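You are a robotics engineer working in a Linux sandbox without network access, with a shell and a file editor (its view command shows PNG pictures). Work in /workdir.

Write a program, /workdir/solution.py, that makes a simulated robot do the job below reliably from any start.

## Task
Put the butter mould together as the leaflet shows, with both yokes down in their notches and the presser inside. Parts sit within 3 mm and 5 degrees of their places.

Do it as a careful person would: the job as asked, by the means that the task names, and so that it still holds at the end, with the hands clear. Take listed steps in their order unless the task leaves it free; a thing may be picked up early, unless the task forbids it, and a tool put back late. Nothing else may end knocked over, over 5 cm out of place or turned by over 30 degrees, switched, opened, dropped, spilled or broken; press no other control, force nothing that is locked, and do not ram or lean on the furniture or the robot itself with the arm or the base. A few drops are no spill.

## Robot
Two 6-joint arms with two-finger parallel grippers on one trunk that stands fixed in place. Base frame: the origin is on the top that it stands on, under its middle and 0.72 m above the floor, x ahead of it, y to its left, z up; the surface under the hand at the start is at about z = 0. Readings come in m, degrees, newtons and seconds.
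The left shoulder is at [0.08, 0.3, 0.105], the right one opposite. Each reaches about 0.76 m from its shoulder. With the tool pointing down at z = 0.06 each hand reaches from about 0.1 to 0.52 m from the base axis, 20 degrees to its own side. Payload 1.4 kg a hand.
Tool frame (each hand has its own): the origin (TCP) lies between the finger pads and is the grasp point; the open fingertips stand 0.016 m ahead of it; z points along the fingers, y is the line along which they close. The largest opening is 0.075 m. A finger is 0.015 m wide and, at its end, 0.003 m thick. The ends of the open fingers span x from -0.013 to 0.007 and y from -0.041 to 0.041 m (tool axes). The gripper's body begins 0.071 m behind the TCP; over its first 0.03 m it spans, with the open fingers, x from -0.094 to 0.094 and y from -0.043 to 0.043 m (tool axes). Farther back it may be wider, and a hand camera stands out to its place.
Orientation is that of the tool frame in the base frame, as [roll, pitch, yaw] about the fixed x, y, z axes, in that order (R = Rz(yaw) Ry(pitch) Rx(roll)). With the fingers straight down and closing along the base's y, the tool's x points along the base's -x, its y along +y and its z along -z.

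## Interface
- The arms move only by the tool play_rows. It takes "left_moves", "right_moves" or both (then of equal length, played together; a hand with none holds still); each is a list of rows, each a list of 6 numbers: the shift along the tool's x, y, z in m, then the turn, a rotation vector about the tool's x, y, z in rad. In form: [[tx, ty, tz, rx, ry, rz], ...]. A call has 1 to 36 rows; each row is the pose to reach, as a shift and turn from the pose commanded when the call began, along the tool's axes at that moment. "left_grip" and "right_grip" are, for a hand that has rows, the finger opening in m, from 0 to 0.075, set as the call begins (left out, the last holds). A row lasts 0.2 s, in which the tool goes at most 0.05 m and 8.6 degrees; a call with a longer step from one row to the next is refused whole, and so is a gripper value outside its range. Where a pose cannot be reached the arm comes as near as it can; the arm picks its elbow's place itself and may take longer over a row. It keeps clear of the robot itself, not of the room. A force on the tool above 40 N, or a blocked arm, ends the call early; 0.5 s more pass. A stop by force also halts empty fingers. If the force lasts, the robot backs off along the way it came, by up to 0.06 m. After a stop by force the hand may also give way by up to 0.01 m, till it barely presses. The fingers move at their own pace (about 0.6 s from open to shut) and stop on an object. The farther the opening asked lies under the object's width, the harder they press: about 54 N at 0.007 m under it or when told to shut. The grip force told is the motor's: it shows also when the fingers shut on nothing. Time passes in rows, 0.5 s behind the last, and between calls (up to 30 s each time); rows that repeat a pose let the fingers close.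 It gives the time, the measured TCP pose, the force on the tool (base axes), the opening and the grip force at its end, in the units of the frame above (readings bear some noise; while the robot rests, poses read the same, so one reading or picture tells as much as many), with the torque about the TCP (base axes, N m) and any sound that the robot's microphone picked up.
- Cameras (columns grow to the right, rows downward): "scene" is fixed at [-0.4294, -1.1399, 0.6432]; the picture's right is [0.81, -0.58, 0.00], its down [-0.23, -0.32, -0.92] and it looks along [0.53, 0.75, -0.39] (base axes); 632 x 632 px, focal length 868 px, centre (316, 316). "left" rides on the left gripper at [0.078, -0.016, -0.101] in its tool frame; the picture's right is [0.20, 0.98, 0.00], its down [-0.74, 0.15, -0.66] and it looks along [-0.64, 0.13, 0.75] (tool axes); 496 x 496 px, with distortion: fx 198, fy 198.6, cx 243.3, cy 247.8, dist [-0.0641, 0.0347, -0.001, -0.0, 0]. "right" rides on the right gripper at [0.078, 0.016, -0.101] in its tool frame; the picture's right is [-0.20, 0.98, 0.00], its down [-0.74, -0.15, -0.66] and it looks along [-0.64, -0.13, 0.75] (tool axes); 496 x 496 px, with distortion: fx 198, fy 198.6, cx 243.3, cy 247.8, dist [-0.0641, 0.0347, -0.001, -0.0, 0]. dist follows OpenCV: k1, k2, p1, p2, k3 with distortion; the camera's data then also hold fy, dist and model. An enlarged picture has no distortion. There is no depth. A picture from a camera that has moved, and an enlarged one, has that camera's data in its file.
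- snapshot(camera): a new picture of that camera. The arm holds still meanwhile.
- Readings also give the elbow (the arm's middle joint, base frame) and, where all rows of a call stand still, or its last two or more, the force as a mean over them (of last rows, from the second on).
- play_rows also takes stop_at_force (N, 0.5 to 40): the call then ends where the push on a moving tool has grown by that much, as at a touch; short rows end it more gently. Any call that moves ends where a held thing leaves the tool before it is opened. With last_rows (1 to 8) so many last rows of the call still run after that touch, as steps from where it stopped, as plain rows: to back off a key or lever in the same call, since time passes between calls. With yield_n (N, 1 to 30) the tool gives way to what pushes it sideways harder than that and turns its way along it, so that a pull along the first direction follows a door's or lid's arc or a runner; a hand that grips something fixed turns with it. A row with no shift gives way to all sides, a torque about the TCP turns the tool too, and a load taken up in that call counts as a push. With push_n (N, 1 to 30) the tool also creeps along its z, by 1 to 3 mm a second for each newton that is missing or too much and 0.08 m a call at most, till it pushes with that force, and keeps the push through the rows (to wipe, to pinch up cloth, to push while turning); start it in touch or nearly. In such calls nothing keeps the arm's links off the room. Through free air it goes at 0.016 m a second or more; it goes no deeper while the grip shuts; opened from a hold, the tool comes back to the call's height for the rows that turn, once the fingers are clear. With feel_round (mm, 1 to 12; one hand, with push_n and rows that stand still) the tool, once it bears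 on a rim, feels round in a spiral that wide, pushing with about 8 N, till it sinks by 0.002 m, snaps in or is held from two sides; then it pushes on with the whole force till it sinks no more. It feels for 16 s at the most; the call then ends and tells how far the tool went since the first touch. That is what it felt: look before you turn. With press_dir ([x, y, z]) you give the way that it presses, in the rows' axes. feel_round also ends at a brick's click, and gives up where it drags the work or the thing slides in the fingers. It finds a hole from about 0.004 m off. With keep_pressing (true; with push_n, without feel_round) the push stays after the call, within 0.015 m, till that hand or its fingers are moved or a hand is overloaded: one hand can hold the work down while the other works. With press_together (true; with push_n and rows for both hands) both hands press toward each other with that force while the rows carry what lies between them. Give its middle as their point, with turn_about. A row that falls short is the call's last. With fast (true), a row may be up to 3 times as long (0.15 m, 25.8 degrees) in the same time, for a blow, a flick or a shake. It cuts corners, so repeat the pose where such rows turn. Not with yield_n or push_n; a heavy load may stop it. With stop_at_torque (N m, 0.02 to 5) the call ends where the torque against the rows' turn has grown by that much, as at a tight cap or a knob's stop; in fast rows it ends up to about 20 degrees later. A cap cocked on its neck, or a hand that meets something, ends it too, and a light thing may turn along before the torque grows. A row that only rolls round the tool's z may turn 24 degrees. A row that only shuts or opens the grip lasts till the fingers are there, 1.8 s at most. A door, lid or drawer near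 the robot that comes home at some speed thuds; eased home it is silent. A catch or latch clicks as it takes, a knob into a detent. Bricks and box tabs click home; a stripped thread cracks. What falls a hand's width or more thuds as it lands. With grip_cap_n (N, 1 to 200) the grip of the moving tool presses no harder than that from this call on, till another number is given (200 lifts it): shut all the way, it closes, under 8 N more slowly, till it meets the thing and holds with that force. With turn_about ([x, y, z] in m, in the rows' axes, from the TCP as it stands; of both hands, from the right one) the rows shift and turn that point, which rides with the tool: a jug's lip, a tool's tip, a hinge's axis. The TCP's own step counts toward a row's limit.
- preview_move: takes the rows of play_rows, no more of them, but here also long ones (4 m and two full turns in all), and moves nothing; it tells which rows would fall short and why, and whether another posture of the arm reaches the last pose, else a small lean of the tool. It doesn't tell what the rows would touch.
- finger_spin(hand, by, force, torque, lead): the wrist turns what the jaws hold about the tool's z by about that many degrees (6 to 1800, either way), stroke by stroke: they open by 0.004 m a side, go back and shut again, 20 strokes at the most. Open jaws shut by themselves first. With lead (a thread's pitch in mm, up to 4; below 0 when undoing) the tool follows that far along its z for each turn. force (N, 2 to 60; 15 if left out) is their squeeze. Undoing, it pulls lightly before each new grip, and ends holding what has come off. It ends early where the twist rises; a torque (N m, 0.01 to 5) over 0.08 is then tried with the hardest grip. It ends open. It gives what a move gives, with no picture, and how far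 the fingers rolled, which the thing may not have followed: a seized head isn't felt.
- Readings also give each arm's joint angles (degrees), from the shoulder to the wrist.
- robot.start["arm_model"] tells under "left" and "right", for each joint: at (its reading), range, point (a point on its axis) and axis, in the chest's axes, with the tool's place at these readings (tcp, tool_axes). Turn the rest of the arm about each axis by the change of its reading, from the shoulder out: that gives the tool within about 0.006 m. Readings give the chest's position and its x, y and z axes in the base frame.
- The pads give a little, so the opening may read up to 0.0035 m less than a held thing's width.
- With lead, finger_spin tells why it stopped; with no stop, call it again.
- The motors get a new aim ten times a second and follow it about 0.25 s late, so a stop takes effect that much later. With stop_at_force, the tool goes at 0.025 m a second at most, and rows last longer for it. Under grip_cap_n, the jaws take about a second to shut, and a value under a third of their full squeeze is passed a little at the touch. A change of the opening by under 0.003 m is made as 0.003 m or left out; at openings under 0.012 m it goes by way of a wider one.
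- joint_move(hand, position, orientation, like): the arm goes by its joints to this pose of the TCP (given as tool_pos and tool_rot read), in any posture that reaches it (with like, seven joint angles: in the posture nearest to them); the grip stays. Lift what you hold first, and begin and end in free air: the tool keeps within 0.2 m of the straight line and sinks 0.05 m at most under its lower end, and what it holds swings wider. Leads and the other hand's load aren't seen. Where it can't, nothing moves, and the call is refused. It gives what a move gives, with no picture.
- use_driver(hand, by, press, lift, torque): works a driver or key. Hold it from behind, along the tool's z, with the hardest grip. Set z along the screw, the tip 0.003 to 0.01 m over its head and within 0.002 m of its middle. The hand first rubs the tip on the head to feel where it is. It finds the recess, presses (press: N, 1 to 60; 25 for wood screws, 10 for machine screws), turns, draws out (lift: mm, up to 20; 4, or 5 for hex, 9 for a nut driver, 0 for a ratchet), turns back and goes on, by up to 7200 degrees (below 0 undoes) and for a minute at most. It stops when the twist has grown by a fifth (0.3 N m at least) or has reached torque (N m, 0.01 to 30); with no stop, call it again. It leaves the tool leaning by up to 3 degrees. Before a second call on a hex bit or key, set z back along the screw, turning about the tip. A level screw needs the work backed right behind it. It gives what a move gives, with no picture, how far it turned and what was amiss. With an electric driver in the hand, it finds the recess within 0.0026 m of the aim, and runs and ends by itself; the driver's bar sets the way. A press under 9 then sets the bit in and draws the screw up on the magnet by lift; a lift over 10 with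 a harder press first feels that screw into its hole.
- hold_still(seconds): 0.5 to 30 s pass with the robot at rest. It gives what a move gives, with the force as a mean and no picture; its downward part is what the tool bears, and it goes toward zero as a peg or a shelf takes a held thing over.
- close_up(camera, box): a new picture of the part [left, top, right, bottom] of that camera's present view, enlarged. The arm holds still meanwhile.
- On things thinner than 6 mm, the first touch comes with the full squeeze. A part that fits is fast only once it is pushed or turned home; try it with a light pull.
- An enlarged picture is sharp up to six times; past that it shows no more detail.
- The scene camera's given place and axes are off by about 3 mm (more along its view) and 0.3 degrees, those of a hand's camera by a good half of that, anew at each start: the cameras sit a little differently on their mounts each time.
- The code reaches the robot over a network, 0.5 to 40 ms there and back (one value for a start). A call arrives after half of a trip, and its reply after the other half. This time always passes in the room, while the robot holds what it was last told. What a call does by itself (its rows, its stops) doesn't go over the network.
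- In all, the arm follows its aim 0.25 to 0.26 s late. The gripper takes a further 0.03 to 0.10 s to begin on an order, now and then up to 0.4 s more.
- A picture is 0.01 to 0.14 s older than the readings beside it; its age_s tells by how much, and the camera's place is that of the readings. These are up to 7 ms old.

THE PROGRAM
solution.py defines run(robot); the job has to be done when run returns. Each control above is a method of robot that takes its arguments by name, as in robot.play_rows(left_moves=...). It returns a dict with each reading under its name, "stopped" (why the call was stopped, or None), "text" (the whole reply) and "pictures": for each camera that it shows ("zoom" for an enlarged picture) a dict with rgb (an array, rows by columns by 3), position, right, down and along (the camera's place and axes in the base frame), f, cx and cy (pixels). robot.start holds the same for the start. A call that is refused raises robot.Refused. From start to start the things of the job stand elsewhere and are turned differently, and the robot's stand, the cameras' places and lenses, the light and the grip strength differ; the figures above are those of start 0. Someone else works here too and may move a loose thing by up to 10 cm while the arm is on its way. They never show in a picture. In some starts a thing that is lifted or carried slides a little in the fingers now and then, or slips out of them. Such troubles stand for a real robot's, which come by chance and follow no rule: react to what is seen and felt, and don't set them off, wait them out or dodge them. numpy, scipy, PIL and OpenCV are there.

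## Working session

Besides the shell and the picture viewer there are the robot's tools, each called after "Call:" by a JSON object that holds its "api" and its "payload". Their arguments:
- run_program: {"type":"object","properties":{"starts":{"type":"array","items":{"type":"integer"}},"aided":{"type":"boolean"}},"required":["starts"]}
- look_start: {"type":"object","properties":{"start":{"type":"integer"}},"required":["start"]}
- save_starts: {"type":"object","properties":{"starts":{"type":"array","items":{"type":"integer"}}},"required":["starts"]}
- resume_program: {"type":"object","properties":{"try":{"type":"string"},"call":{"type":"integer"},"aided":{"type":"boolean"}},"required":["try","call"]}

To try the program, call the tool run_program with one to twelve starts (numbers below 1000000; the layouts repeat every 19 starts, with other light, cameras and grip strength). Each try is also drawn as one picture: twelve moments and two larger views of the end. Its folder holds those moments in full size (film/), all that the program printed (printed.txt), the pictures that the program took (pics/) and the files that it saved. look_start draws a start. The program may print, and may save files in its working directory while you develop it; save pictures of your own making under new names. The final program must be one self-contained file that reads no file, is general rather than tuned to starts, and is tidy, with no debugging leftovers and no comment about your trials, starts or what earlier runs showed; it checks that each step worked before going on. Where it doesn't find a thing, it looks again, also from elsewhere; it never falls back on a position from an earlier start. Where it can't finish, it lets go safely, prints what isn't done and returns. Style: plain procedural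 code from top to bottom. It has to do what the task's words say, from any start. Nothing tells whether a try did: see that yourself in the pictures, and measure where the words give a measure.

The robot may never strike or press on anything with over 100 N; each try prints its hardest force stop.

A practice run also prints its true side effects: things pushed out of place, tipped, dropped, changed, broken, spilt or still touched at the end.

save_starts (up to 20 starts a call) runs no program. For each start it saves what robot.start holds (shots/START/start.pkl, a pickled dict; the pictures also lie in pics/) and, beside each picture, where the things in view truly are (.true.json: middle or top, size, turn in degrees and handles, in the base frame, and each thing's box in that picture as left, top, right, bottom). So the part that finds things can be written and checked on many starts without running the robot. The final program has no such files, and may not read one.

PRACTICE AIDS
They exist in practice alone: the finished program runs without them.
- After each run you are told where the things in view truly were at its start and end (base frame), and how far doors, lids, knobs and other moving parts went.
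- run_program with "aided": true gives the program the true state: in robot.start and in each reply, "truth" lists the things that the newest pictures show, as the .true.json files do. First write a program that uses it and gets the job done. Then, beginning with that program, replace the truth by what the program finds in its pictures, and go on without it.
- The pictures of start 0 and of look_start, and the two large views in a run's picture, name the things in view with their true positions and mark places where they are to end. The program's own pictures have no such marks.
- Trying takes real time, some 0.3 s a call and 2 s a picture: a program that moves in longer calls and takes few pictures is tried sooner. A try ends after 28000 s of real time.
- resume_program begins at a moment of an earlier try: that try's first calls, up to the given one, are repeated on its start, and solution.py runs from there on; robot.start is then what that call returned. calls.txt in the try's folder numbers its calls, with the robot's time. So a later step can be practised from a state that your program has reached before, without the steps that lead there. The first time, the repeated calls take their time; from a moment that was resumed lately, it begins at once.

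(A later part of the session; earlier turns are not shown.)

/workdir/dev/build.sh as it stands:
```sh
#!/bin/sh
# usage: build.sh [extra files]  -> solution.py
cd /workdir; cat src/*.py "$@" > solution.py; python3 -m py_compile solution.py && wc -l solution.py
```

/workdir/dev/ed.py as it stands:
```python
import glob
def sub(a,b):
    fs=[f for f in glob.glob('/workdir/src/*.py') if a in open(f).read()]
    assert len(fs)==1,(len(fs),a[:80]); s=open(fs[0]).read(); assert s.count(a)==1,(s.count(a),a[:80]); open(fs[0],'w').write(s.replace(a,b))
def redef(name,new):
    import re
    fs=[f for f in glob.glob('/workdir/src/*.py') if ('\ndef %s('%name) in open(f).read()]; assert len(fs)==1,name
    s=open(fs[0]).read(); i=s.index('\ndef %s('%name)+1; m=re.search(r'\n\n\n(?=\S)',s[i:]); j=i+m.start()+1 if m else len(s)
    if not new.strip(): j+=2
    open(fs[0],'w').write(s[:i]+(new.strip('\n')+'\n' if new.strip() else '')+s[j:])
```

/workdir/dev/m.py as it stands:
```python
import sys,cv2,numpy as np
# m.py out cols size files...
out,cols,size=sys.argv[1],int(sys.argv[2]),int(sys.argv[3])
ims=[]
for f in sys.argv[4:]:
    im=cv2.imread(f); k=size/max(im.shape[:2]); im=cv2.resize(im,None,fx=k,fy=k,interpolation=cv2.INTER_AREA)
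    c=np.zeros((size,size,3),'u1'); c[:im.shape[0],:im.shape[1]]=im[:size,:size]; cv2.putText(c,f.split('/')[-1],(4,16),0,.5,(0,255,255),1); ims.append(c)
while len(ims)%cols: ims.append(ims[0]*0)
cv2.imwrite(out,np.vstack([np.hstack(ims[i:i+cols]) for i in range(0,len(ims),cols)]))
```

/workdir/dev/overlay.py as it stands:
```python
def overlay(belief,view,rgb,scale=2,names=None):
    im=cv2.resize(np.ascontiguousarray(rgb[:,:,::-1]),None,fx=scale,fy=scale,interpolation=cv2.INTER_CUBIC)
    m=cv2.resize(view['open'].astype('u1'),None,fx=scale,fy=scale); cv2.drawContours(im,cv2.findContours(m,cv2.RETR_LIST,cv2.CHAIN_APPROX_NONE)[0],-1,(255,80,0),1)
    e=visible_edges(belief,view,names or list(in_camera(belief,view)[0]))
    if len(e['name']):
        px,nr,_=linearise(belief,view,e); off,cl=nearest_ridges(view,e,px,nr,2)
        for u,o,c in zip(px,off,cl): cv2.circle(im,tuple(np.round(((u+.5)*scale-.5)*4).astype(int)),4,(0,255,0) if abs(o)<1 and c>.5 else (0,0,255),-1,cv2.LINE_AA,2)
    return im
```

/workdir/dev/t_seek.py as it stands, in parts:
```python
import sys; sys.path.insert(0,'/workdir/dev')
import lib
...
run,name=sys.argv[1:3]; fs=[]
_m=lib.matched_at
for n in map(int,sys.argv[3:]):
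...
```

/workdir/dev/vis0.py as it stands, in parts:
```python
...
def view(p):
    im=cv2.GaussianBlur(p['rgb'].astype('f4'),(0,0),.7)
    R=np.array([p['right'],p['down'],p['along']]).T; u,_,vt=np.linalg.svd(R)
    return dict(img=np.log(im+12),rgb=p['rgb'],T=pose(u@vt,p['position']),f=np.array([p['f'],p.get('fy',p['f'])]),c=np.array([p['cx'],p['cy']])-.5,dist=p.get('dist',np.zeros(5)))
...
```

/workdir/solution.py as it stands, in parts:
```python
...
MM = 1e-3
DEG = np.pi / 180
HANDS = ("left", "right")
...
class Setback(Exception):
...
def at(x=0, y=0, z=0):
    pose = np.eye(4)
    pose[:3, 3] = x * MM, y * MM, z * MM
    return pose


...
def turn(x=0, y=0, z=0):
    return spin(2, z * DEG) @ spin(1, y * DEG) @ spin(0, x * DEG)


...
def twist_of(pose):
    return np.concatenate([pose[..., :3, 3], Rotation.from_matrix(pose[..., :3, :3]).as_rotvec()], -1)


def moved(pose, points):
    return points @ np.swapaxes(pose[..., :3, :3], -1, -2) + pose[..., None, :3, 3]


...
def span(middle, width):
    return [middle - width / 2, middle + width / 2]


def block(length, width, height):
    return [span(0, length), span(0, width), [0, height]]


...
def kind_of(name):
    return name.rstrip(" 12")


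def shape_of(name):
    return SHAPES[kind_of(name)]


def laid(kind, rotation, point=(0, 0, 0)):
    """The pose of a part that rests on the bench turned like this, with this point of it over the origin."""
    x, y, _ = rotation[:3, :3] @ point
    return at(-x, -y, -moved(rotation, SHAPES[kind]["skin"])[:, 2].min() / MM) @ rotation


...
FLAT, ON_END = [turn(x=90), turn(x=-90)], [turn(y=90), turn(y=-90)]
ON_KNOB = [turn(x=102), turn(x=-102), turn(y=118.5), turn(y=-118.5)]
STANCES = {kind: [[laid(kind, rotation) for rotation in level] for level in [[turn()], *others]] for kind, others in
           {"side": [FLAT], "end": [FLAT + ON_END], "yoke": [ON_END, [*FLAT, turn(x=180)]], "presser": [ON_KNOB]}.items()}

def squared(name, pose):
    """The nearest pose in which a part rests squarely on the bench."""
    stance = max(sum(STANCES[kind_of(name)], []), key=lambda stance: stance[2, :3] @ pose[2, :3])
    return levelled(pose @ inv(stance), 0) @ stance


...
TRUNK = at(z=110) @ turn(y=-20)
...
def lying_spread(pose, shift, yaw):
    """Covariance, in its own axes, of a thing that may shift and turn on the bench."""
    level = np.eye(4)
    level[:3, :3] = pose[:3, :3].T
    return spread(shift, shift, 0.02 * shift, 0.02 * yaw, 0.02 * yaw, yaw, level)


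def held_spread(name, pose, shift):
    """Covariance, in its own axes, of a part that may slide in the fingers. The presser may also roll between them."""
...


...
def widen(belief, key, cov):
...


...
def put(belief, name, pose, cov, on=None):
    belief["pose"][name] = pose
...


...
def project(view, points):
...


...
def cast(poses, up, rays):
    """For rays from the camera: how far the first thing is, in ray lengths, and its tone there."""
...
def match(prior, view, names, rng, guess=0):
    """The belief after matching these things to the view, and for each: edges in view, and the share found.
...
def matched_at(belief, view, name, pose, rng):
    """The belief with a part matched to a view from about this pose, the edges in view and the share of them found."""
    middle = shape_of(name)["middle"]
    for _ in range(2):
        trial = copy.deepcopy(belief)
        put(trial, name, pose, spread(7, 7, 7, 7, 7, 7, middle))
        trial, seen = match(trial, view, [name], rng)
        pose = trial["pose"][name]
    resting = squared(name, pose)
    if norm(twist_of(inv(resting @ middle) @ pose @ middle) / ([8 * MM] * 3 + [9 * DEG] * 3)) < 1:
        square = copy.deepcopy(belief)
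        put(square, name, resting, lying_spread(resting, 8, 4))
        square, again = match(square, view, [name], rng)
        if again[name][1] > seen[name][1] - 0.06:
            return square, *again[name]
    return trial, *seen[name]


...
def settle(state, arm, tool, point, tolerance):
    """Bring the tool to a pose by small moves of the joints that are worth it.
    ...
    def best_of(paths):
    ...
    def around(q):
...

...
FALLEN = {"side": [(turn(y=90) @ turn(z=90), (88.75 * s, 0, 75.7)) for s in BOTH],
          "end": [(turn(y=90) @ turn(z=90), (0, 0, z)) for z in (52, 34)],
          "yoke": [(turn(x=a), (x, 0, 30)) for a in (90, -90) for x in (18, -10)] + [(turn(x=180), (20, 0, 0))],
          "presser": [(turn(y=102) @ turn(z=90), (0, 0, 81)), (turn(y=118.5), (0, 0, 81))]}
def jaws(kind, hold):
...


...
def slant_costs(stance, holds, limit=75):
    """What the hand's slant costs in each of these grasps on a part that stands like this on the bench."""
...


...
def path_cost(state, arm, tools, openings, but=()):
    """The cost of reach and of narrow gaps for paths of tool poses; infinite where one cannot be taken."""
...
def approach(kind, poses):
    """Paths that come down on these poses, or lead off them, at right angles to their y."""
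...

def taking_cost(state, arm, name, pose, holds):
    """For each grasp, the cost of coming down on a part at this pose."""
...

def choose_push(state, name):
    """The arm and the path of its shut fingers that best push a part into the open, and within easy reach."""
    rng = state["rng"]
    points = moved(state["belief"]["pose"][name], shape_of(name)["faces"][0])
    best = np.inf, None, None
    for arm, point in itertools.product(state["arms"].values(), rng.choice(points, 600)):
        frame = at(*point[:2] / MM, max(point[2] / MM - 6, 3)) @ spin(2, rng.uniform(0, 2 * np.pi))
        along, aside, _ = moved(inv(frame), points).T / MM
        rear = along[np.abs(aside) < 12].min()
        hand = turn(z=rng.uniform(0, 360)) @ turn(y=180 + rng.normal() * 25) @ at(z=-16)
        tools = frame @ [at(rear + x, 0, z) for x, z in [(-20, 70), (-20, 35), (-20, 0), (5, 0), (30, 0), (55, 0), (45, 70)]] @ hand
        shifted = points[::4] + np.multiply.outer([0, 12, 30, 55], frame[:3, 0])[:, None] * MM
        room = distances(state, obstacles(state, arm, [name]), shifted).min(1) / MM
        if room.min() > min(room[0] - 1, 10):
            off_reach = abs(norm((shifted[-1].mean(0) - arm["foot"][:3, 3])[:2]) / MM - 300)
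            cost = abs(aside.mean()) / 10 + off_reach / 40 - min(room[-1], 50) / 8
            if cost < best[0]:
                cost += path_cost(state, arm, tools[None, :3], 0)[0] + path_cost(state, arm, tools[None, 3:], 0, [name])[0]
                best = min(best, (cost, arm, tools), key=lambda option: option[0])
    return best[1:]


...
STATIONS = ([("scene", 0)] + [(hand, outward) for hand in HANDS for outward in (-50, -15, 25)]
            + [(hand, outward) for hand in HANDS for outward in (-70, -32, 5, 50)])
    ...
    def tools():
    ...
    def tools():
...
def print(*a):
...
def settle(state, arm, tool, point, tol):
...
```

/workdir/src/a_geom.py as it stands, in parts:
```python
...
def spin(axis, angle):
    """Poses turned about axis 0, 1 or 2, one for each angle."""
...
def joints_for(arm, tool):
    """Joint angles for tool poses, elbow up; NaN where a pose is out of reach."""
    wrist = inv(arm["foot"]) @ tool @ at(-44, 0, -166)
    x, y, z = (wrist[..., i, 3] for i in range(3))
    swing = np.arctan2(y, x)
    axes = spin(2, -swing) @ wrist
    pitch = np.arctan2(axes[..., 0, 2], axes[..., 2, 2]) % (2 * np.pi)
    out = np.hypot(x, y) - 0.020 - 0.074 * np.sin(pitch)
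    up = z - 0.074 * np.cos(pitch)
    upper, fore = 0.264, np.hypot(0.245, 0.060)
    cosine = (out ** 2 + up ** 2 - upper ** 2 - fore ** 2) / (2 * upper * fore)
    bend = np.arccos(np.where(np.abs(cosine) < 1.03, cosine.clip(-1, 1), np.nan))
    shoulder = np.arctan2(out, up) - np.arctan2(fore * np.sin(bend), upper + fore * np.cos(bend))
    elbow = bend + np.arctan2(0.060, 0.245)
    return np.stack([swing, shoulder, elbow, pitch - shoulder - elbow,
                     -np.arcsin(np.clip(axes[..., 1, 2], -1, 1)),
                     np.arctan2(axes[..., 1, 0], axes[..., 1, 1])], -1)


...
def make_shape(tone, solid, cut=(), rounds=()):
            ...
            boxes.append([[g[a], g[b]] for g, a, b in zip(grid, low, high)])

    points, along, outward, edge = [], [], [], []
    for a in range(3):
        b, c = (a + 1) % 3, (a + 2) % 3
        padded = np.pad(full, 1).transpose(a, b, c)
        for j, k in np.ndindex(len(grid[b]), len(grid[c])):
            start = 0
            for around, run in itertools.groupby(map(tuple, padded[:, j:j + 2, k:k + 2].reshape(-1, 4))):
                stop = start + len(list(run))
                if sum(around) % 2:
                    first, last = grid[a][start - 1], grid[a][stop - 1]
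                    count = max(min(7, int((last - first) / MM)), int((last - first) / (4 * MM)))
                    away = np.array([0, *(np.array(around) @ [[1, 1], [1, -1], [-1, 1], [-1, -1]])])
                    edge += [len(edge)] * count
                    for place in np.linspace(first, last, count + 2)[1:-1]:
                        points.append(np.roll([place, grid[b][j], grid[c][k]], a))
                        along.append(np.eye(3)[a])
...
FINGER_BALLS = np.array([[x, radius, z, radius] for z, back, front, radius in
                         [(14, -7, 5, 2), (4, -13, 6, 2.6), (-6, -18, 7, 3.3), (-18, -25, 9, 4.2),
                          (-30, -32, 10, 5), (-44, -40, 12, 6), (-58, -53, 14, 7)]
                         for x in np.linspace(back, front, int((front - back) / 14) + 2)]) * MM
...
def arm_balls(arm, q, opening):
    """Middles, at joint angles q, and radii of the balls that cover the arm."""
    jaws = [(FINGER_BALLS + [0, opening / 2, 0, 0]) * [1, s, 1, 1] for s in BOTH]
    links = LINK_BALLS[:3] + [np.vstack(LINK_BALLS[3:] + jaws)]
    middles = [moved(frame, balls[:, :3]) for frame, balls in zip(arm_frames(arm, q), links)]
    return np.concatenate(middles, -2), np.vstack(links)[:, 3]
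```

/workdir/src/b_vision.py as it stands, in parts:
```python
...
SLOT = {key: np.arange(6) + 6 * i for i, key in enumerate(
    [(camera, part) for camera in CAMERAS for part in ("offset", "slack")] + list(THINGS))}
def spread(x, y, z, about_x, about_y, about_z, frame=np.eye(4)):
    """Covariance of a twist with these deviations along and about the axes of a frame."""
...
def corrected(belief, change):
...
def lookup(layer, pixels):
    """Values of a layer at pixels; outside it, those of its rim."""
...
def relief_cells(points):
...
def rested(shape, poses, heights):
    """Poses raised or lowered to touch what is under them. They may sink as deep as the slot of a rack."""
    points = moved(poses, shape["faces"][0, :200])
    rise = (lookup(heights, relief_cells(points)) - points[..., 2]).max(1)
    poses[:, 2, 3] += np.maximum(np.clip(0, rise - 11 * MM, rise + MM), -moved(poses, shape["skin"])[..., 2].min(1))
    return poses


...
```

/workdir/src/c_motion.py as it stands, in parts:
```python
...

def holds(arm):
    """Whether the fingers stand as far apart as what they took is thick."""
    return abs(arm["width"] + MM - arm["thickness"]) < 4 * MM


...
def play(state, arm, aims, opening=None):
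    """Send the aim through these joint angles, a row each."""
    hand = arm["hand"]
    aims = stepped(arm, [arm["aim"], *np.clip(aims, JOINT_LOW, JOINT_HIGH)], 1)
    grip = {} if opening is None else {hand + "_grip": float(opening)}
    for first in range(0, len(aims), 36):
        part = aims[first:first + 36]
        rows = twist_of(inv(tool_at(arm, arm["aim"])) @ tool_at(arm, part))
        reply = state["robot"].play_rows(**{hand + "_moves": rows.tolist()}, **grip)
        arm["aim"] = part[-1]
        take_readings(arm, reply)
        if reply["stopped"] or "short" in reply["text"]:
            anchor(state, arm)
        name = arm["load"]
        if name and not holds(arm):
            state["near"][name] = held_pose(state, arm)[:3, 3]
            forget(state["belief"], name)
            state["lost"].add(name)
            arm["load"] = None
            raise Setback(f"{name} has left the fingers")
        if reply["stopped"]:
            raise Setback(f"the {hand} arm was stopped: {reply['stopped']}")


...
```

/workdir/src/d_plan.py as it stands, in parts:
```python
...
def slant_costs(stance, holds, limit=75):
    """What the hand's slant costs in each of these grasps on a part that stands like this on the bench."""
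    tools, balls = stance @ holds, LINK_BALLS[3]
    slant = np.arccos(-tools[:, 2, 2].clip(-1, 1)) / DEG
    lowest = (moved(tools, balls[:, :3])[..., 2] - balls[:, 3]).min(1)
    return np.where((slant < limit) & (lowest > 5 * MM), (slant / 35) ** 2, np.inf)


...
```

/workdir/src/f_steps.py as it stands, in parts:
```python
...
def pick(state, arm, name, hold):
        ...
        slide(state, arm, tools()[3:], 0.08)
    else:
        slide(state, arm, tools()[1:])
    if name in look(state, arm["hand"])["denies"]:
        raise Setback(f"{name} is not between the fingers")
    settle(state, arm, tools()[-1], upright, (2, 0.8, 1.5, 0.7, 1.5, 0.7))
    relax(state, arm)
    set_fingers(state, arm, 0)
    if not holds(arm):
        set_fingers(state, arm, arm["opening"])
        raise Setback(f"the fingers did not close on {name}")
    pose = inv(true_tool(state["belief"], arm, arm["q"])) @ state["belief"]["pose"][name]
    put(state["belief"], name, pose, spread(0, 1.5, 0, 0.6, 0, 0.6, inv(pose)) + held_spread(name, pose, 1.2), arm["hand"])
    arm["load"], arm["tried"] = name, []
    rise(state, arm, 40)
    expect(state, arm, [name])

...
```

```bash
cd /workdir; sed -n 260,468p src/b_vision.py; python3 -m pyflakes --version; python3 -m pylint --version; python3 -m flake8 --version
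```

```text
        for key, frame, sign in movers:
            along = sign * pull @ frame[:3, :3]
            lever = moved(inv(frame) @ pose, shape["points"][index])
            slope[np.ix_(rows, SLOT[key])] += np.c_[along, np.cross(lever, along)]
    for hand, arm in view["arms"].items():
        slope[:, SLOT[hand, "offset"]] = slope[:, SLOT[hand, "slack"]] @ jacobian(arm, arm["q"])
    return pixels, normals, slope


def profiles(view, edges, pixels, normals, reach):
    """Along each normal, every half pixel within reach: the gradient in the expected direction."""
    offsets = np.arange(-2 * reach - 1, 2 * reach + 2) / 2
    line = pixels[:, None] + offsets[:, None] * normals[:, None]
    colours = 0
    for aside in (-1.2, 0, 1.2):
        spots = (line + aside * (normals[:, ::-1] * [1, -1])[:, None]).astype(np.float32)
        colours += cv2.remap(view["colours"], spots, None, cv2.INTER_CUBIC, borderMode=cv2.BORDER_REPLICATE)
    # A logarithm would shift an edge toward its dark side, so short profiles are only scaled.
    tones = as_tones(np.log(colours.clip(1)) if reach > 5 else colours / colours.mean(1, keepdims=True))
    direction = edges["step"] * [0.7, 1]
    direction /= norm(direction, axis=1, keepdims=True)
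    shown = lookup(view["open"], line[:, 1:-1]) | edges["own"][:, None]
    return ((tones[:, 2:] - tones[:, :-2]) * direction[:, None]).sum(2) * shown


def ridges(gradient):
    return (gradient > 0.02) & (gradient >= maximum_filter1d(gradient, 5, axis=1))


def rough_change(belief, view, edges, rows, unknowns, rng):
    """Search some unknowns, within their covariance, for the change that best lays these edges on the picture's."""
    change = np.zeros(6 * len(SLOT))
    if len(rows) < 25:
        return change
    rows = rng.permutation(rows)[:350]
    edges = {key: values[rows] for key, values in edges.items()}
    pixels, normals, slope = linearise(belief, view, edges)
    root = np.linalg.cholesky(belief["cov"][np.ix_(unknowns, unknowns)] + 1e-12 * np.eye(len(unknowns)))
    slope = slope[:, unknowns] @ root
    doubt = np.percentile(norm(slope, axis=1), 80)
    if doubt < 0.8:
        return change
    reach = int(min(4 * doubt + 4, 70))
    gradient = profiles(view, edges, pixels, normals, reach)
    marks = ridges(gradient) * (gradient / 0.07).clip(0, 1)
    marks[:, [0, -1]] = 0
    tries = rng.normal(size=(2500, len(unknowns))) * 1.2
    tries[0] = 0
    for scatter in (0.45, 0.28, 0.17, 0.1, 0.06, 0.04):
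        blur = 2 * max(0.7, 0.8 * scatter * doubt)
        worth = (gaussian_filter1d(marks, blur, axis=1) * blur * 2.5).clip(0, 1).astype(np.float32)
        bins = (2 * (tries @ slope.T + reach) + 0.5).clip(0, 4 * reach).astype(int)
        score = worth[np.arange(len(rows)), bins].mean(1) - 1.4 * (tries ** 2).sum(1) / len(rows)
        best = tries[np.argsort(-score)[:30]]
        tries = np.vstack([best, np.zeros(len(unknowns)),
                           np.repeat(best, 25, 0) + scatter * rng.normal(size=(750, len(unknowns)))])
    change[unknowns] = root @ best[0]
    return change


def nearest_ridges(view, edges, pixels, normals, reach):
    """How far along its normal each edge lies in the picture, and how clearly it shows."""
    gradient = profiles(view, edges, pixels, normals, reach + 1)
    offsets = np.arange(-2 * reach - 2, 2 * reach + 3) / 2
    worth = ridges(gradient) * gradient.clip(0, 0.15) * np.exp(-(offsets / reach) ** 2)
    peak = worth[:, 1:-1].argmax(1) + 1
    before, top, after = (gradient[np.arange(len(peak)), peak + i] for i in (-1, 0, 1))
    fine = (0.25 * (before - after) / np.minimum(before - 2 * top + after, -1e-6)).clip(-0.5, 0.5)
    return offsets[peak] + fine, (top / 0.06).clip(0, 1) * (worth[:, 1:-1].max(1) > 0)


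def share_found(found, axes):
    """The share of a thing's edges that were found; less if those of one direction are mostly missing."""
    by_axis = [found[axes == axis].mean() + 0.3 for axis in range(3) if (axes == axis).sum() >= 20]
    return min([found.sum() / max(len(found), 1)] + by_axis)


def match(prior, view, names, rng, guess=0):
    """The belief after matching these things to the view, and for each: edges in view, and the share found.

    The search begins with the offsets of the camera's arm changed by guess.
    """
    nothing = copy.deepcopy(prior), {name: (0, 0.0) for name in names}
    unknowns = np.r_[SLOT[view["camera"], "offset"], SLOT[view["camera"], "slack"]]
    change = np.zeros(6 * len(SLOT))
    change[unknowns[:6]] = guess
    edges = visible_edges(corrected(prior, change), view, names)
    if len(edges["name"]) < 10:
        return nothing
    rows = np.flatnonzero([prior["on"][name] not in HANDS for name in edges["name"]])
    change += rough_change(corrected(prior, change), view, edges, rows, unknowns, rng)
    edges = visible_edges(corrected(prior, change), view, names)
    for name in sorted(names):
        rows = np.flatnonzero([name in (other, prior["on"][other]) for other in edges["name"]])
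        on = prior["on"][name]
        unknowns = np.r_[SLOT[name], SLOT[on, "slack"]] if on in HANDS and on != view["camera"] else SLOT[name]
        change += rough_change(corrected(prior, change), view, edges, rows, unknowns, rng)

    stiffness = inv(prior["cov"])
    for step, reach in enumerate((4, 3, 3, 2, 2, 2, 2)):
        belief = corrected(prior, change)
        if step in (0, 3):
            edges = visible_edges(belief, view, names)
            if len(edges["name"]) < 10:
                return nothing
        pixels, normals, slope = linearise(belief, view, edges)
        offset, clear = nearest_ridges(view, edges, pixels, normals, reach)
        # The samples of one edge share most of their error. The bevels of a part
        # close to the lens, and the leaflet's print, pass for their edges.
        blur = np.where(edges["own"], 2, 1) * np.where(edges["name"] == "leaflet", 2.2, 1)
        weight = clear / (1 + (3.5 * offset / reach) ** 2) / (0.4 + 0.1 * edges["fellows"]) / blur ** 4
        total = stiffness + slope.T @ (slope * weight[:, None])
        change += np.linalg.solve(total, slope.T @ (weight * offset) - stiffness @ change)
    belief = corrected(prior, change)
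    belief["cov"] = (inv(total) + inv(total).T) / 2
    found = (np.abs(offset) < np.where(edges["own"], 1.7, 1)) & (clear > 0.5)
    each = {name: edges["name"] == name for name in names}
    return belief, {name: (rows.sum(), share_found(found[rows], edges["axis"][rows])) for name, rows in each.items()}


def group_of(belief, name):
    """The things that go together under this name, with their poses in its frame."""
    return {name: np.eye(4), **{other: pose for other, pose in belief["pose"].items() if belief["on"][other] == name}}


def tally(seen, names):
    """How many edge samples of these things are in view, and the share of them found."""
    count = sum(seen[name][0] for name in names)
    return count, sum(seen[name][0] * seen[name][1] for name in names) / max(count, 1)


def loosened(belief, names, slid=0):
    """The belief with room for these things to have been pushed, or to have slid about so many mm in the fingers."""
    belief = copy.deepcopy(belief)
    for name in names:
        pose = belief["pose"][name]
        if belief["on"][name]:
            belief["pose"][name] = pose = pose @ at(z=-slid)
            widen(belief, name, held_spread(name, pose, 5))
        else:
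            widen(belief, name, lying_spread(pose, 10, 6) + spread(0, 0, 0, 4 * (kind_of(name) in ("side", "end")), 0, 0))
    return belief


def best_match(state, view, names):
    """The best of several matches. The camera of an arm whose errors are not yet known gets more of them."""
    prior, camera, rng = state["belief"], view["camera"], state["rng"]
    slot = SLOT[camera, "offset"]
    attempts, enough = (3, 0.7) if camera in state["trusted"] else (12, 0.85)
    best, best_share, guess = None, -1, 0
    for attempt in range(attempts):
        belief, seen = match(prior, view, names, rng, guess)
        count, share = tally(seen, set(names) - {"leaflet"})
        if share > best_share:
            best, best_share = (belief, seen), share
        if best_share > enough or count == 0:
            break
        if attempt % 2:
            guess = 0.7 * rng.multivariate_normal(np.zeros(6), prior["cov"][np.ix_(slot, slot)])
        else:
            guess = best[0]["offset"][camera] - prior["offset"][camera]
    return best


def update(state, view):
    """Take a view into the belief, and note in it which things it confirms and which it contradicts."""
    prior, camera = state["belief"], view["camera"]
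    names = [name for name in prior["pose"] if name != "leaflet" or not state["surveyed"]]

    def share(seen, name):
        return tally(seen, group_of(prior, name))[1]

    def below(limit, count):
        return [name for name in names if tally(seen, group_of(prior, name))[0] >= count and share(seen, name) < limit]

    belief, seen = best_match(state, view, names)
    count, overall = tally(seen, set(names) - {"leaflet"})
    if count > 200 and overall > 0.8:
        state["trusted"].add(camera)
    if camera not in state["trusted"]:
        view.update(seen=seen, confirms=set(), denies=set())
        return
    unchanged, guess = prior, belief["offset"][camera] - prior["offset"][camera]
    for slid in (0, 9, 18, 27):
        doubtful = [name for name in below(0.6 if slid else 0.7, 35) if name not in FIXED
                    and (prior["on"][name] in HANDS or prior["on"][name] is None and not slid)]
        if doubtful:
            again = match(loosened(unchanged, doubtful, slid), view, names, state["rng"], guess)[1]
            shifted = [name for name in doubtful if again[name][0] >= 25 and share(again, name) > max(
                share(seen, name) + 0.15, 0.5 if prior["on"][name] and not slid else 0.7)]
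            if shifted:
                prior = loosened(unchanged, shifted, slid)
                belief, seen = match(prior, view, names, state["rng"], guess)
    astray = {member for name in below(0.5, 20) for member in group_of(prior, name)}
    if astray:
        belief, again = match(prior, view, [name for name in names if name not in astray], state["rng"], guess)
        seen.update(again)
    state["belief"] = belief
    view.update(seen=seen, confirms={name for name in names if name not in astray and seen[name][0] >= 25},
                denies={name for name in astray if seen[name][0] >= 40})


# ------------------------------------------------------------------ search

def outline_pairs(group, rest, face, margin):
    """Points just inside and just outside the faces of a resting group that look this way, and their tones."""
    inner, outer, tones = [], [], []
    for member, pose in group.items():
        shape, pose = shape_of(member), rest @ pose
python3.13: No module named pyflakes
python3.13: No module named pylint
python3.13: No module named flake8
```

```bash
cd /workdir; cat > /tmp/e4.py <<'E'
import sys; sys.path.insert(0,'/workdir/dev')
from ed import *
sub('''    resting = squared(name, pose)
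    if norm(twist_of(inv(resting @ middle) @ pose @ middle) / ([8 * MM] * 3 + [9 * DEG] * 3)) < 1:
        square = copy.deepcopy(belief)
        put(square, name, resting, lying_spread(resting, 8, 4))
        square, again = match(square, view, [name], rng)
        if again[name][1] > seen[name][1] - 0.06:
''','''    # A single view is unsure of distance, and may put the part into the bench.
    resting, sunk = squared(name, pose), max(-moved(pose, shape_of(name)["skin"])[:, 2].min() / MM, 0)
    if norm(twist_of(inv(resting @ middle) @ at(z=sunk) @ pose @ middle) / ([8 * MM] * 3 + [9 * DEG] * 3)) < 1:
        square = copy.deepcopy(belief)
        put(square, name, resting, lying_spread(resting, 8 + sunk, 4))
        square, again = match(square, view, [name], rng)
        if again[name][1] > seen[name][1] - 0.06 - 0.01 * sunk:
''')
E
python3 /tmp/e4.py; python3 dev/t_seek.py 032_start81 "yoke 2" 59 81 84 | cut -c1-120
cat > dev/unused.py <<'E'
import ast,re,collections
src=open('/workdir/solution.py').read(); t=ast.parse(src)
loads=collections.Counter(n.id for n in ast.walk(t) if isinstance(n,ast.Name) and isinstance(n.ctx,ast.Load))
top=[]
for n in t.body:
    if isinstance(n,(ast.FunctionDef,ast.ClassDef)): top.append(n.name)
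    elif isinstance(n,ast.Assign): top+=[x.id for tg in n.targets for x in ast.walk(tg) if isinstance(x,ast.Name)]
    elif isinstance(n,(ast.Import,ast.ImportFrom)): top+=[a.asname or a.name for a in n.names]
print('unused top:',[n for n in top if not loads[n]], 'dups', [k for k,v in collections.Counter(top).items() if v>1])
for f in [n for n in t.body if isinstance(n,ast.FunctionDef)]:
    st={n.id for n in ast.walk(f) if isinstance(n,ast.Name) and isinstance(n.ctx,ast.Store)}|{a.arg for n in ast.walk(f) if isinstance(n,ast.arguments) for a in n.args}
    ld={n.id for n in ast.walk(f) if isinstance(n,ast.Name) and isinstance(n.ctx,ast.Load)}
    u=[x for x in st-ld if x!='_']
    if u: print('unused in',f.name,u)
    sh=[x for x in st if x in top]
    if sh: print('shadows in',f.name,sh)
print('long',[(i+1,len(l)) for i,l in enumerate(src.split('\n')) if len(l)>120].__len__(), max(map(len,src.split('\n'))))
E
dev/build.sh; python3 dev/unused.py
```

```text
59 left FOUND [ 2.68 -3.09 -0.03] tilt 90/90 ['166/0.96/0.85>0.87/d3', '125/0.77/0.62>0.55/d15', '144/0.69/0.60>0.56/d24
81 scene no ['160/0.40/0.55>0.58/d40', '157/0.39/0.45>0.33/d22', '155/0.39/0.42>0.31/d24', '148/0.65/0.40>0.47/d40', '16
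84 scene FOUND [ 15.68   2.13 -11.03] tilt 89/90 ['164/0.79/0.87>0.89/d8', '164/0.97/0.80>0.70/d19', '164/0.97/0.75>0.73
2086 solution.py
unused top: [] dups []
shadows in joints_for ['swing']
shadows in make_shape ['run']
shadows in arm_balls ['jaws']
shadows in rested ['rise']
shadows in slant_costs ['holds', 'lowest']
shadows in taking_cost ['holds']
shadows in fitting_costs ['holds']
shadows in best_spot ['holds']
shadows in onward_costs ['holds']
shadows in choose_grasp ['holds']
long 26 140
```

```bash
cd /workdir; cat > /tmp/e5.py <<'E'
import sys; sys.path.insert(0,'/workdir/dev')
from ed import *
redef('matched_at','''def surfaced(belief, name):
    """The belief with a part that it puts into the bench brought up, along the line on which it is least sure."""
    pose, shape = belief["pose"][name], shape_of(name)
    sunk = max(-moved(pose, shape["skin"])[:, 2].min(), 0)
    slope = np.r_[pose[2, :3], np.cross(shape["middle"][:3, 3], pose[2, :3])]
    gain = belief["cov"][:, SLOT[name]] @ slope
    return corrected(belief, gain * sunk / (gain[SLOT[name]] @ slope))


def matched_at(belief, view, name, pose, rng):
    """The belief with a part matched to a view from about this pose, the edges in view and the share of them found."""
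    middle = shape_of(name)["middle"]
    for _ in range(2):
        trial = copy.deepcopy(belief)
        put(trial, name, pose, spread(7, 7, 7, 7, 7, 7, middle))
        trial, seen = match(trial, view, [name], rng)
        trial = surfaced(trial, name)
        pose = trial["pose"][name]
    resting = squared(name, pose)
    if norm(twist_of(inv(resting @ middle) @ pose @ middle) / ([8 * MM] * 3 + [9 * DEG] * 3)) < 1:
        square = copy.deepcopy(belief)
        put(square, name, resting, lying_spread(resting, 8, 4))
        square, again = match(square, view, [name], rng)
        if again[name][1] > seen[name][1] - 0.06:
            return square, *again[name]
    return trial, *seen[name]
''')
E
python3 /tmp/e5.py; python3 dev/t_seek.py 032_start81 "yoke 2" 59 81 82 84 | cut -c1-120;  timeout 500 python3 dev/t_reg.py | grep -v "start63.*presser"
```

```text
59 left FOUND [ 2.48 -3.07 -0.02] tilt 90/90 ['166/0.97/0.85>0.87/d3', '126/0.76/0.62>0.55/d15', '150/0.66/0.60>0.55/d22
81 scene FOUND [ 3.27 -6.65  1.37] tilt 89/90 ['160/0.40/0.55>0.58/d40', '157/0.39/0.45>0.33/d22', '155/0.39/0.42>0.31/d
82 scene FOUND [ 3.28 -6.72  1.22] tilt 89/90 ['164/0.98/0.88>0.92/d7', '132/0.42/0.58>0.45/d41', '117/0.36/0.53>0.51/d3
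84 scene FOUND [ 5.16 -5.99  1.17] tilt 89/90 ['164/0.98/0.87>0.88/d8', '164/0.98/0.80>0.93/d7', '164/0.98/0.75>0.88/d7'
030_start62 129 yoke 2 left old True d 125 dt 90
030_start64 102 yoke 2 left old False d 2 dt 180
030_start65 10 side 2 right now missed
030_start66 90 yoke 2 scene old True d 220 dt -1
030_start67 105 yoke 1 right old False d 48 dt -0
030_start67 106 yoke 1 scene old True d 48 dt -0
031_start73 189 yoke 2 scene old True d 71 dt 80
Counter({(True, 'good'): 80, (False, 'no'): 38, (True, 'bad'): 22, (False, 'good'): 9, (True, 'no'): 2, (False, 'bad'): 2})
```

```bash
cd /workdir; cat > /tmp/e6.py <<'E'
import sys; sys.path.insert(0,'/workdir/dev')
from ed import *
sub('def holds(arm):','def is_holding(arm):')
sub('if name and not holds(arm):','if name and not is_holding(arm):')
sub('    if not holds(arm):','    if not is_holding(arm):')
sub('''    swing = np.arctan2(y, x)
    axes = spin(2, -swing) @ wrist''','''    heading = np.arctan2(y, x)
    axes = spin(2, -heading) @ wrist''')
sub('np.stack([swing, shoulder,','np.stack([heading, shoulder,')
sub('for around, run in itertools','for around, stretch in itertools')
sub('len(list(run))','len(list(stretch))')
sub('    jaws = [(FINGER_BALLS','    both = [(FINGER_BALLS')
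sub('LINK_BALLS[3:] + jaws)','LINK_BALLS[3:] + both)')
sub('''    rise = (lookup(heights, relief_cells(points)) - points[..., 2]).max(1)
    poses[:, 2, 3] += np.maximum(np.clip(0, rise - 11 * MM, rise + MM), -moved(poses, shape["skin"])[..., 2].min(1))''',
'''    sunk = (lookup(heights, relief_cells(points)) - points[..., 2]).max(1)
    poses[:, 2, 3] += np.maximum(np.clip(0, sunk - 11 * MM, sunk + MM), -moved(poses, shape["skin"])[..., 2].min(1))''')
sub('''    lowest = (moved(tools, balls[:, :3])[..., 2] - balls[:, 3]).min(1)
    return np.where((slant < limit) & (lowest > 5 * MM)''','''    bottom = (moved(tools, balls[:, :3])[..., 2] - balls[:, 3]).min(1)
    return np.where((slant < limit) & (bottom > 5 * MM)''')
E
python3 /tmp/e6.py; dev/build.sh; python3 dev/unused.py; awk 'length>120 {print FILENAME":"FNR": "$0}' src/*.py
```

```text
2095 solution.py
unused top: ['run'] dups []
long 26 140
src/a_geom.py:193:         boxes += [[span(0, 2 * radius * np.cos(a)), span(0, 2 * radius * np.sin(a)), ends] for a in np.arange(11, 90, 22.5) * DEG]
src/a_geom.py:218:     "side rack": make_shape((-0.36, -0.85, 0.64), [block(212, 86, 18)], [[span(0, 185), span(28 * s, 13), [8, 18]] for s in BOTH]),
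src/a_geom.py:219:     "end rack": make_shape((-0.36, -0.85, 0.66), [block(95, 80, 18)], [[span(0, 68), span(26 * s, 11), [8, 18]] for s in BOTH]),
src/a_geom.py:265:            {"side": [FLAT], "end": [FLAT + ON_END], "yoke": [ON_END, [*FLAT, turn(x=180)]], "presser": [ON_KNOB]}.items()}
src/a_geom.py:294:     + [[-44, 0, z, 34] for z in (-105, -135)] + [[0, 0, -128, 16], [25, 0, -124, 16], [52, 0, -120, 18], [85, 0, -110, 30]])]
src/b_vision.py:400:             widen(belief, name, lying_spread(pose, 10, 6) + spread(0, 0, 0, 4 * (kind_of(name) in ("side", "end")), 0, 0))
src/b_vision.py:528:     mine = np.isfinite(reach) & (cast({name: poses[name]}, up, rays)[0] <= reach) & lookup(view["open"], project(view, rays))
src/b_vision.py:598:     """Note for each pixel of a view what the known things put there: how badly they explain it, its depth and its spot."""
src/b_vision.py:634:     """The poses near a spot, lying or leaning in any way, in which a part best covers what a view leaves unexplained."""
src/d_plan.py:75:     shifts = [at(*inward / norm(inward) * back, up) for up in (0, 30, 60, 100, 150) for back in (0, 40, 90) if up >= back / 2]
src/d_plan.py:120:     path = best_of(pairs) or best_of((a, around((a + b) / 2), b) for a, b in itertools.islice(itertools.cycle(pairs), 300))
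src/d_plan.py:158:     for (rotation, point), way, about, tilt, gap in itertools.product(FALLEN[kind], (0, 180), (0, 180), tilts, (2, 4.5)):
src/d_plan.py:160:         tips = at(3 * (about > 0 and tilt == 0), 0, gap + 8 * abs(np.sin(tilt * DEG))) @ turn(y=180 + tilt) @ turn(z=about)
src/d_plan.py:208:         cost[usable] = path_cost(state, arm, approach(kind, tools[usable]), [jaws(kind, hold)[1] for hold in holds[usable]], [name])
src/d_plan.py:302:             cost = sum(cost + taking_cost(state, arm, name, spots[i], hold[None])[0] for cost, arm, hold, _ in (down[i], up[i]))
src/d_plan.py:308:     """Where to set down a part, held in one of these grasps: upright if it can be, or else so that it can be got upright.
src/d_plan.py:316:             down = [(cost + 10 * level, arm, holds[i], i) for i, cost in enumerate(costs + slant_costs(stance, holds)) if np.isfinite(cost)]
src/d_plan.py:335:     """The part, arm and grasp to go on with, if any: one that allows fitting at once, or else standing the part nearer."""
src/d_plan.py:341:     taking = {(name, hand, flip): taking_cost(state, state["arms"][hand], name, belief["pose"][name] @ flips[flip], holds)
src/d_plan.py:371:         tools = frame @ [at(rear + x, 0, z) for x, z in [(-20, 70), (-20, 35), (-20, 0), (5, 0), (30, 0), (55, 0), (45, 70)]] @ hand
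src/d_plan.py:378:                 cost += path_cost(state, arm, tools[None, :3], 0)[0] + path_cost(state, arm, tools[None, 3:], 0, [name])[0]
src/e_job.py:64:     """Look over the bench afresh, from the scene camera and from both hands, till the hands have seen all its things."""
src/e_job.py:99:     for count, station in enumerate([None, STATIONS[0], None, None, *STATIONS[1:7], None, None, *STATIONS[7:], None, None]):
src/f_steps.py:87:     put(state["belief"], name, pose, spread(0, 1.5, 0, 0.6, 0, 0.6, inv(pose)) + held_spread(name, pose, 1.2), arm["hand"])
src/f_steps.py:133:     settle(state, arm, at(z=8) @ tools()[3], state["belief"]["pose"][name] @ inv(spot) @ at(*spot[:2, 3] / MM), (5, 5, 4, 0.7, 0.7, 4))
src/f_steps.py:346:              "lenses": robot.start["pictures"], "surveyed": False, "near": {}, "hint": {}, "seat": {}, "tried": [], "setbacks": 0}
```

```bash
cd /workdir; cat > /tmp/e7.py <<'E'
import sys; sys.path.insert(0,'/workdir/dev')
from ed import *
sub('''        boxes += [[span(0, 2 * radius * np.cos(a)), span(0, 2 * radius * np.sin(a)), ends] for a in np.arange(11, 90, 22.5) * DEG]''',
'''        boxes += [[span(0, 2 * radius * np.cos(a)), span(0, 2 * radius * np.sin(a)), ends]
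                  for a in np.arange(11, 90, 22.5) * DEG]''')
sub('''[block(212, 86, 18)], [[span(0, 185)''','''[block(212, 86, 18)],
                            [[span(0, 185)''')
sub('''[block(95, 80, 18)], [[span(0, 68)''','''[block(95, 80, 18)],
                           [[span(0, 68)''')
sub('''STANCES = {kind: [[laid(kind, rotation) for rotation in level] for level in [[turn()], *others]] for kind, others in
           {"side": [FLAT], "end": [FLAT + ON_END], "yoke": [ON_END, [*FLAT, turn(x=180)]], "presser": [ON_KNOB]}.items()}''',
'''LYING = {"side": [FLAT], "end": [FLAT + ON_END], "yoke": [ON_END, [*FLAT, turn(x=180)]], "presser": [ON_KNOB]}
STANCES = {kind: [[laid(kind, rotation) for rotation in level] for level in [[turn()], *LYING[kind]]] for kind in LYING}''')
sub('''    + [[-44, 0, z, 34] for z in (-105, -135)] + [[0, 0, -128, 16]''','''    + [[-44, 0, z, 34] for z in (-105, -135)]
    + [[0, 0, -128, 16]''')
sub('''[85, 0, -110, 30]])]


TRUNK''','''[85, 0, -110, 30]])]
TRUNK''')
sub('''            widen(belief, name, lying_spread(pose, 10, 6) + spread(0, 0, 0, 4 * (kind_of(name) in ("side", "end")), 0, 0))''',
'''            lean = 4 if kind_of(name) in ("side", "end") else 0
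            widen(belief, name, lying_spread(pose, 10, 6) + spread(0, 0, 0, lean, 0, 0))''')
sub('''    mine = np.isfinite(reach) & (cast({name: poses[name]}, up, rays)[0] <= reach) & lookup(view["open"], project(view, rays))''',
'''    mine = np.isfinite(reach) & (cast({name: poses[name]}, up, rays)[0] <= reach)
    mine &= lookup(view["open"], project(view, rays))''')
sub('"""Note for each pixel of a view what the known things put there: how badly they explain it, its depth and its spot."""','"""Note for each pixel of a view how badly the known things explain it, and at what depth and spot they put it."""')
sub('"""The poses near a spot, lying or leaning in any way, in which a part best covers what a view leaves unexplained."""','"""The poses near a spot, lying or leaning anyhow, in which a part best covers what a view leaves unexplained."""')
sub('''    shifts = [at(*inward / norm(inward) * back, up) for up in (0, 30, 60, 100, 150) for back in (0, 40, 90) if up >= back / 2]''',
'''    shifts = [at(*inward / norm(inward) * back, up)
              for up in (0, 30, 60, 100, 150) for back in (0, 40, 90) if up >= back / 2]''')
sub('''    path = best_of(pairs) or best_of((a, around((a + b) / 2), b) for a, b in itertools.islice(itertools.cycle(pairs), 300))''',
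'''    detours = ((a, around((a + b) / 2), b) for a, b in itertools.islice(itertools.cycle(pairs), 300))
    path = best_of(pairs) or best_of(detours)''')
sub('''    for (rotation, point), way, about, tilt, gap in itertools.product(FALLEN[kind], (0, 180), (0, 180), tilts, (2, 4.5)):''',
'''    on_fallen = itertools.product(FALLEN[kind], (0, 180), (0, 180), tilts, (2, 4.5))
    for (rotation, point), way, about, tilt, gap in on_fallen:''')
sub('''        tips = at(3 * (about > 0 and tilt == 0), 0, gap + 8 * abs(np.sin(tilt * DEG))) @ turn(y=180 + tilt) @ turn(z=about)
        poses.append(turn(z=way) @ inv(laid(kind, rotation, point)) @ tips @ at(1, 0, -16))''',
'''        tips = at(3 * (about > 0 and tilt == 0), 0, gap + 8 * abs(np.sin(tilt * DEG))) @ turn(y=180 + tilt)
        poses.append(turn(z=way) @ inv(laid(kind, rotation, point)) @ tips @ turn(z=about) @ at(1, 0, -16))''')
sub('''        cost[usable] = path_cost(state, arm, approach(kind, tools[usable]), [jaws(kind, hold)[1] for hold in holds[usable]], [name])''',
'''        openings = [jaws(kind, hold)[1] for hold in holds[usable]]
        cost[usable] = path_cost(state, arm, approach(kind, tools[usable]), openings, [name])''')
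sub('''            cost = sum(cost + taking_cost(state, arm, name, spots[i], hold[None])[0] for cost, arm, hold, _ in (down[i], up[i]))''',
'''            cost = sum(cost + taking_cost(state, arm, name, spots[i], hold[None])[0]
                       for cost, arm, hold, _ in (down[i], up[i]))''')
sub('"""Where to set down a part, held in one of these grasps: upright if it can be, or else so that it can be got upright.','"""Where to set down a part held in one of these grasps: upright, or else so that it can be got upright.')
sub('''            down = [(cost + 10 * level, arm, holds[i], i) for i, cost in enumerate(costs + slant_costs(stance, holds)) if np.isfinite(cost)]''',
'''            down = [(cost + 10 * level, arm, holds[i], i)
                    for i, cost in enumerate(costs + slant_costs(stance, holds)) if np.isfinite(cost)]''')
sub('"""The part, arm and grasp to go on with, if any: one that allows fitting at once, or else standing the part nearer."""','"""The arm, part and grasp to go on with, if any: to fit the part at once, or else to stand it nearer."""')
sub('''    taking = {(name, hand, flip): taking_cost(state, state["arms"][hand], name, belief["pose"][name] @ flips[flip], holds)
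              + [state["tried"].count((name, hand, index)) for index in range(len(holds))]
              for name, hand, flip in itertools.product(names, HANDS, range(len(flips)))}
    options = []
    for (name, hand, flip), cost in taking.items():
        cost = cost + onward[name][hand]
''','''    taking, options = {}, []
    for name, hand, flip in itertools.product(names, HANDS, range(len(flips))):
        cost = taking_cost(state, state["arms"][hand], name, belief["pose"][name] @ flips[flip], holds)
        taking[name, hand, flip] = cost + [state["tried"].count((name, hand, index)) for index in range(len(holds))]
        cost = taking[name, hand, flip] + onward[name][hand]
''')
sub('''        tools = frame @ [at(rear + x, 0, z) for x, z in [(-20, 70), (-20, 35), (-20, 0), (5, 0), (30, 0), (55, 0), (45, 70)]] @ hand''',
'''        tools = frame @ [at(rear + x, 0, z) for x, z in PUSH] @ hand''')
sub('''def choose_push(state, name):''','''# The fingertips' path in a push: how far past the part's rear, and how high.
PUSH = [(-20, 70), (-20, 35), (-20, 0), (5, 0), (30, 0), (55, 0), (45, 70)]


def choose_push(state, name):''')
sub('''                cost += path_cost(state, arm, tools[None, :3], 0)[0] + path_cost(state, arm, tools[None, 3:], 0, [name])[0]''',
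'''                cost += path_cost(state, arm, tools[None, :3], 0)[0]
                cost += path_cost(state, arm, tools[None, 3:], 0, [name])[0]''')
sub('"""Look over the bench afresh, from the scene camera and from both hands, till the hands have seen all its things."""','"""Look over the bench afresh, from the scene camera and both hands, till the hands have seen all its things."""')
sub('''    for count, station in enumerate([None, STATIONS[0], None, None, *STATIONS[1:7], None, None, *STATIONS[7:], None, None]):''',
'''    stations = [None, STATIONS[0], None, None, *STATIONS[1:7], None, None, *STATIONS[7:], None, None]
    for count, station in enumerate(stations):''')
sub('''    put(state["belief"], name, pose, spread(0, 1.5, 0, 0.6, 0, 0.6, inv(pose)) + held_spread(name, pose, 1.2), arm["hand"])''',
'''    doubt = spread(0, 1.5, 0, 0.6, 0, 0.6, inv(pose)) + held_spread(name, pose, 1.2)
    put(state["belief"], name, pose, doubt, arm["hand"])''')
sub('''    settle(state, arm, at(z=8) @ tools()[3], state["belief"]["pose"][name] @ inv(spot) @ at(*spot[:2, 3] / MM), (5, 5, 4, 0.7, 0.7, 4))''',
'''    underside = state["belief"]["pose"][name] @ inv(spot) @ at(*spot[:2, 3] / MM)
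    settle(state, arm, at(z=8) @ tools()[3], underside, (5, 5, 4, 0.7, 0.7, 4))''')
sub('''             "lenses": robot.start["pictures"], "surveyed": False, "near": {}, "hint": {}, "seat": {}, "tried": [], "setbacks": 0}''',
'''             "lenses": robot.start["pictures"], "surveyed": False, "near": {}, "hint": {}, "seat": {},
             "tried": [], "setbacks": 0}''')
E
python3 /tmp/e7.py; dev/build.sh; python3 dev/unused.py; awk 'length>120 {print FILENAME":"FNR": "$0}' src/*.py; grep -n "open(\|import \|truth\|print(" solution.py; cp -r src dev/src_v8
```

```text
2113 solution.py
unused top: ['run'] dups []
long 0 120
10:import copy
11:import itertools
13:import cv2
14:import numpy as np
15:from numpy.linalg import inv, norm
16:from scipy.ndimage import distance_transform_edt, gaussian_filter1d, maximum_filter1d
17:from scipy.spatial.transform import Rotation
2074:            print(f"Setback: {trouble}")
2104:            print(f"Setback: {trouble}")
2110:        print("The mould is put together.")
2113:        print("Not done:", ", ".join(missing(state)) or "the last check of the mould")
```

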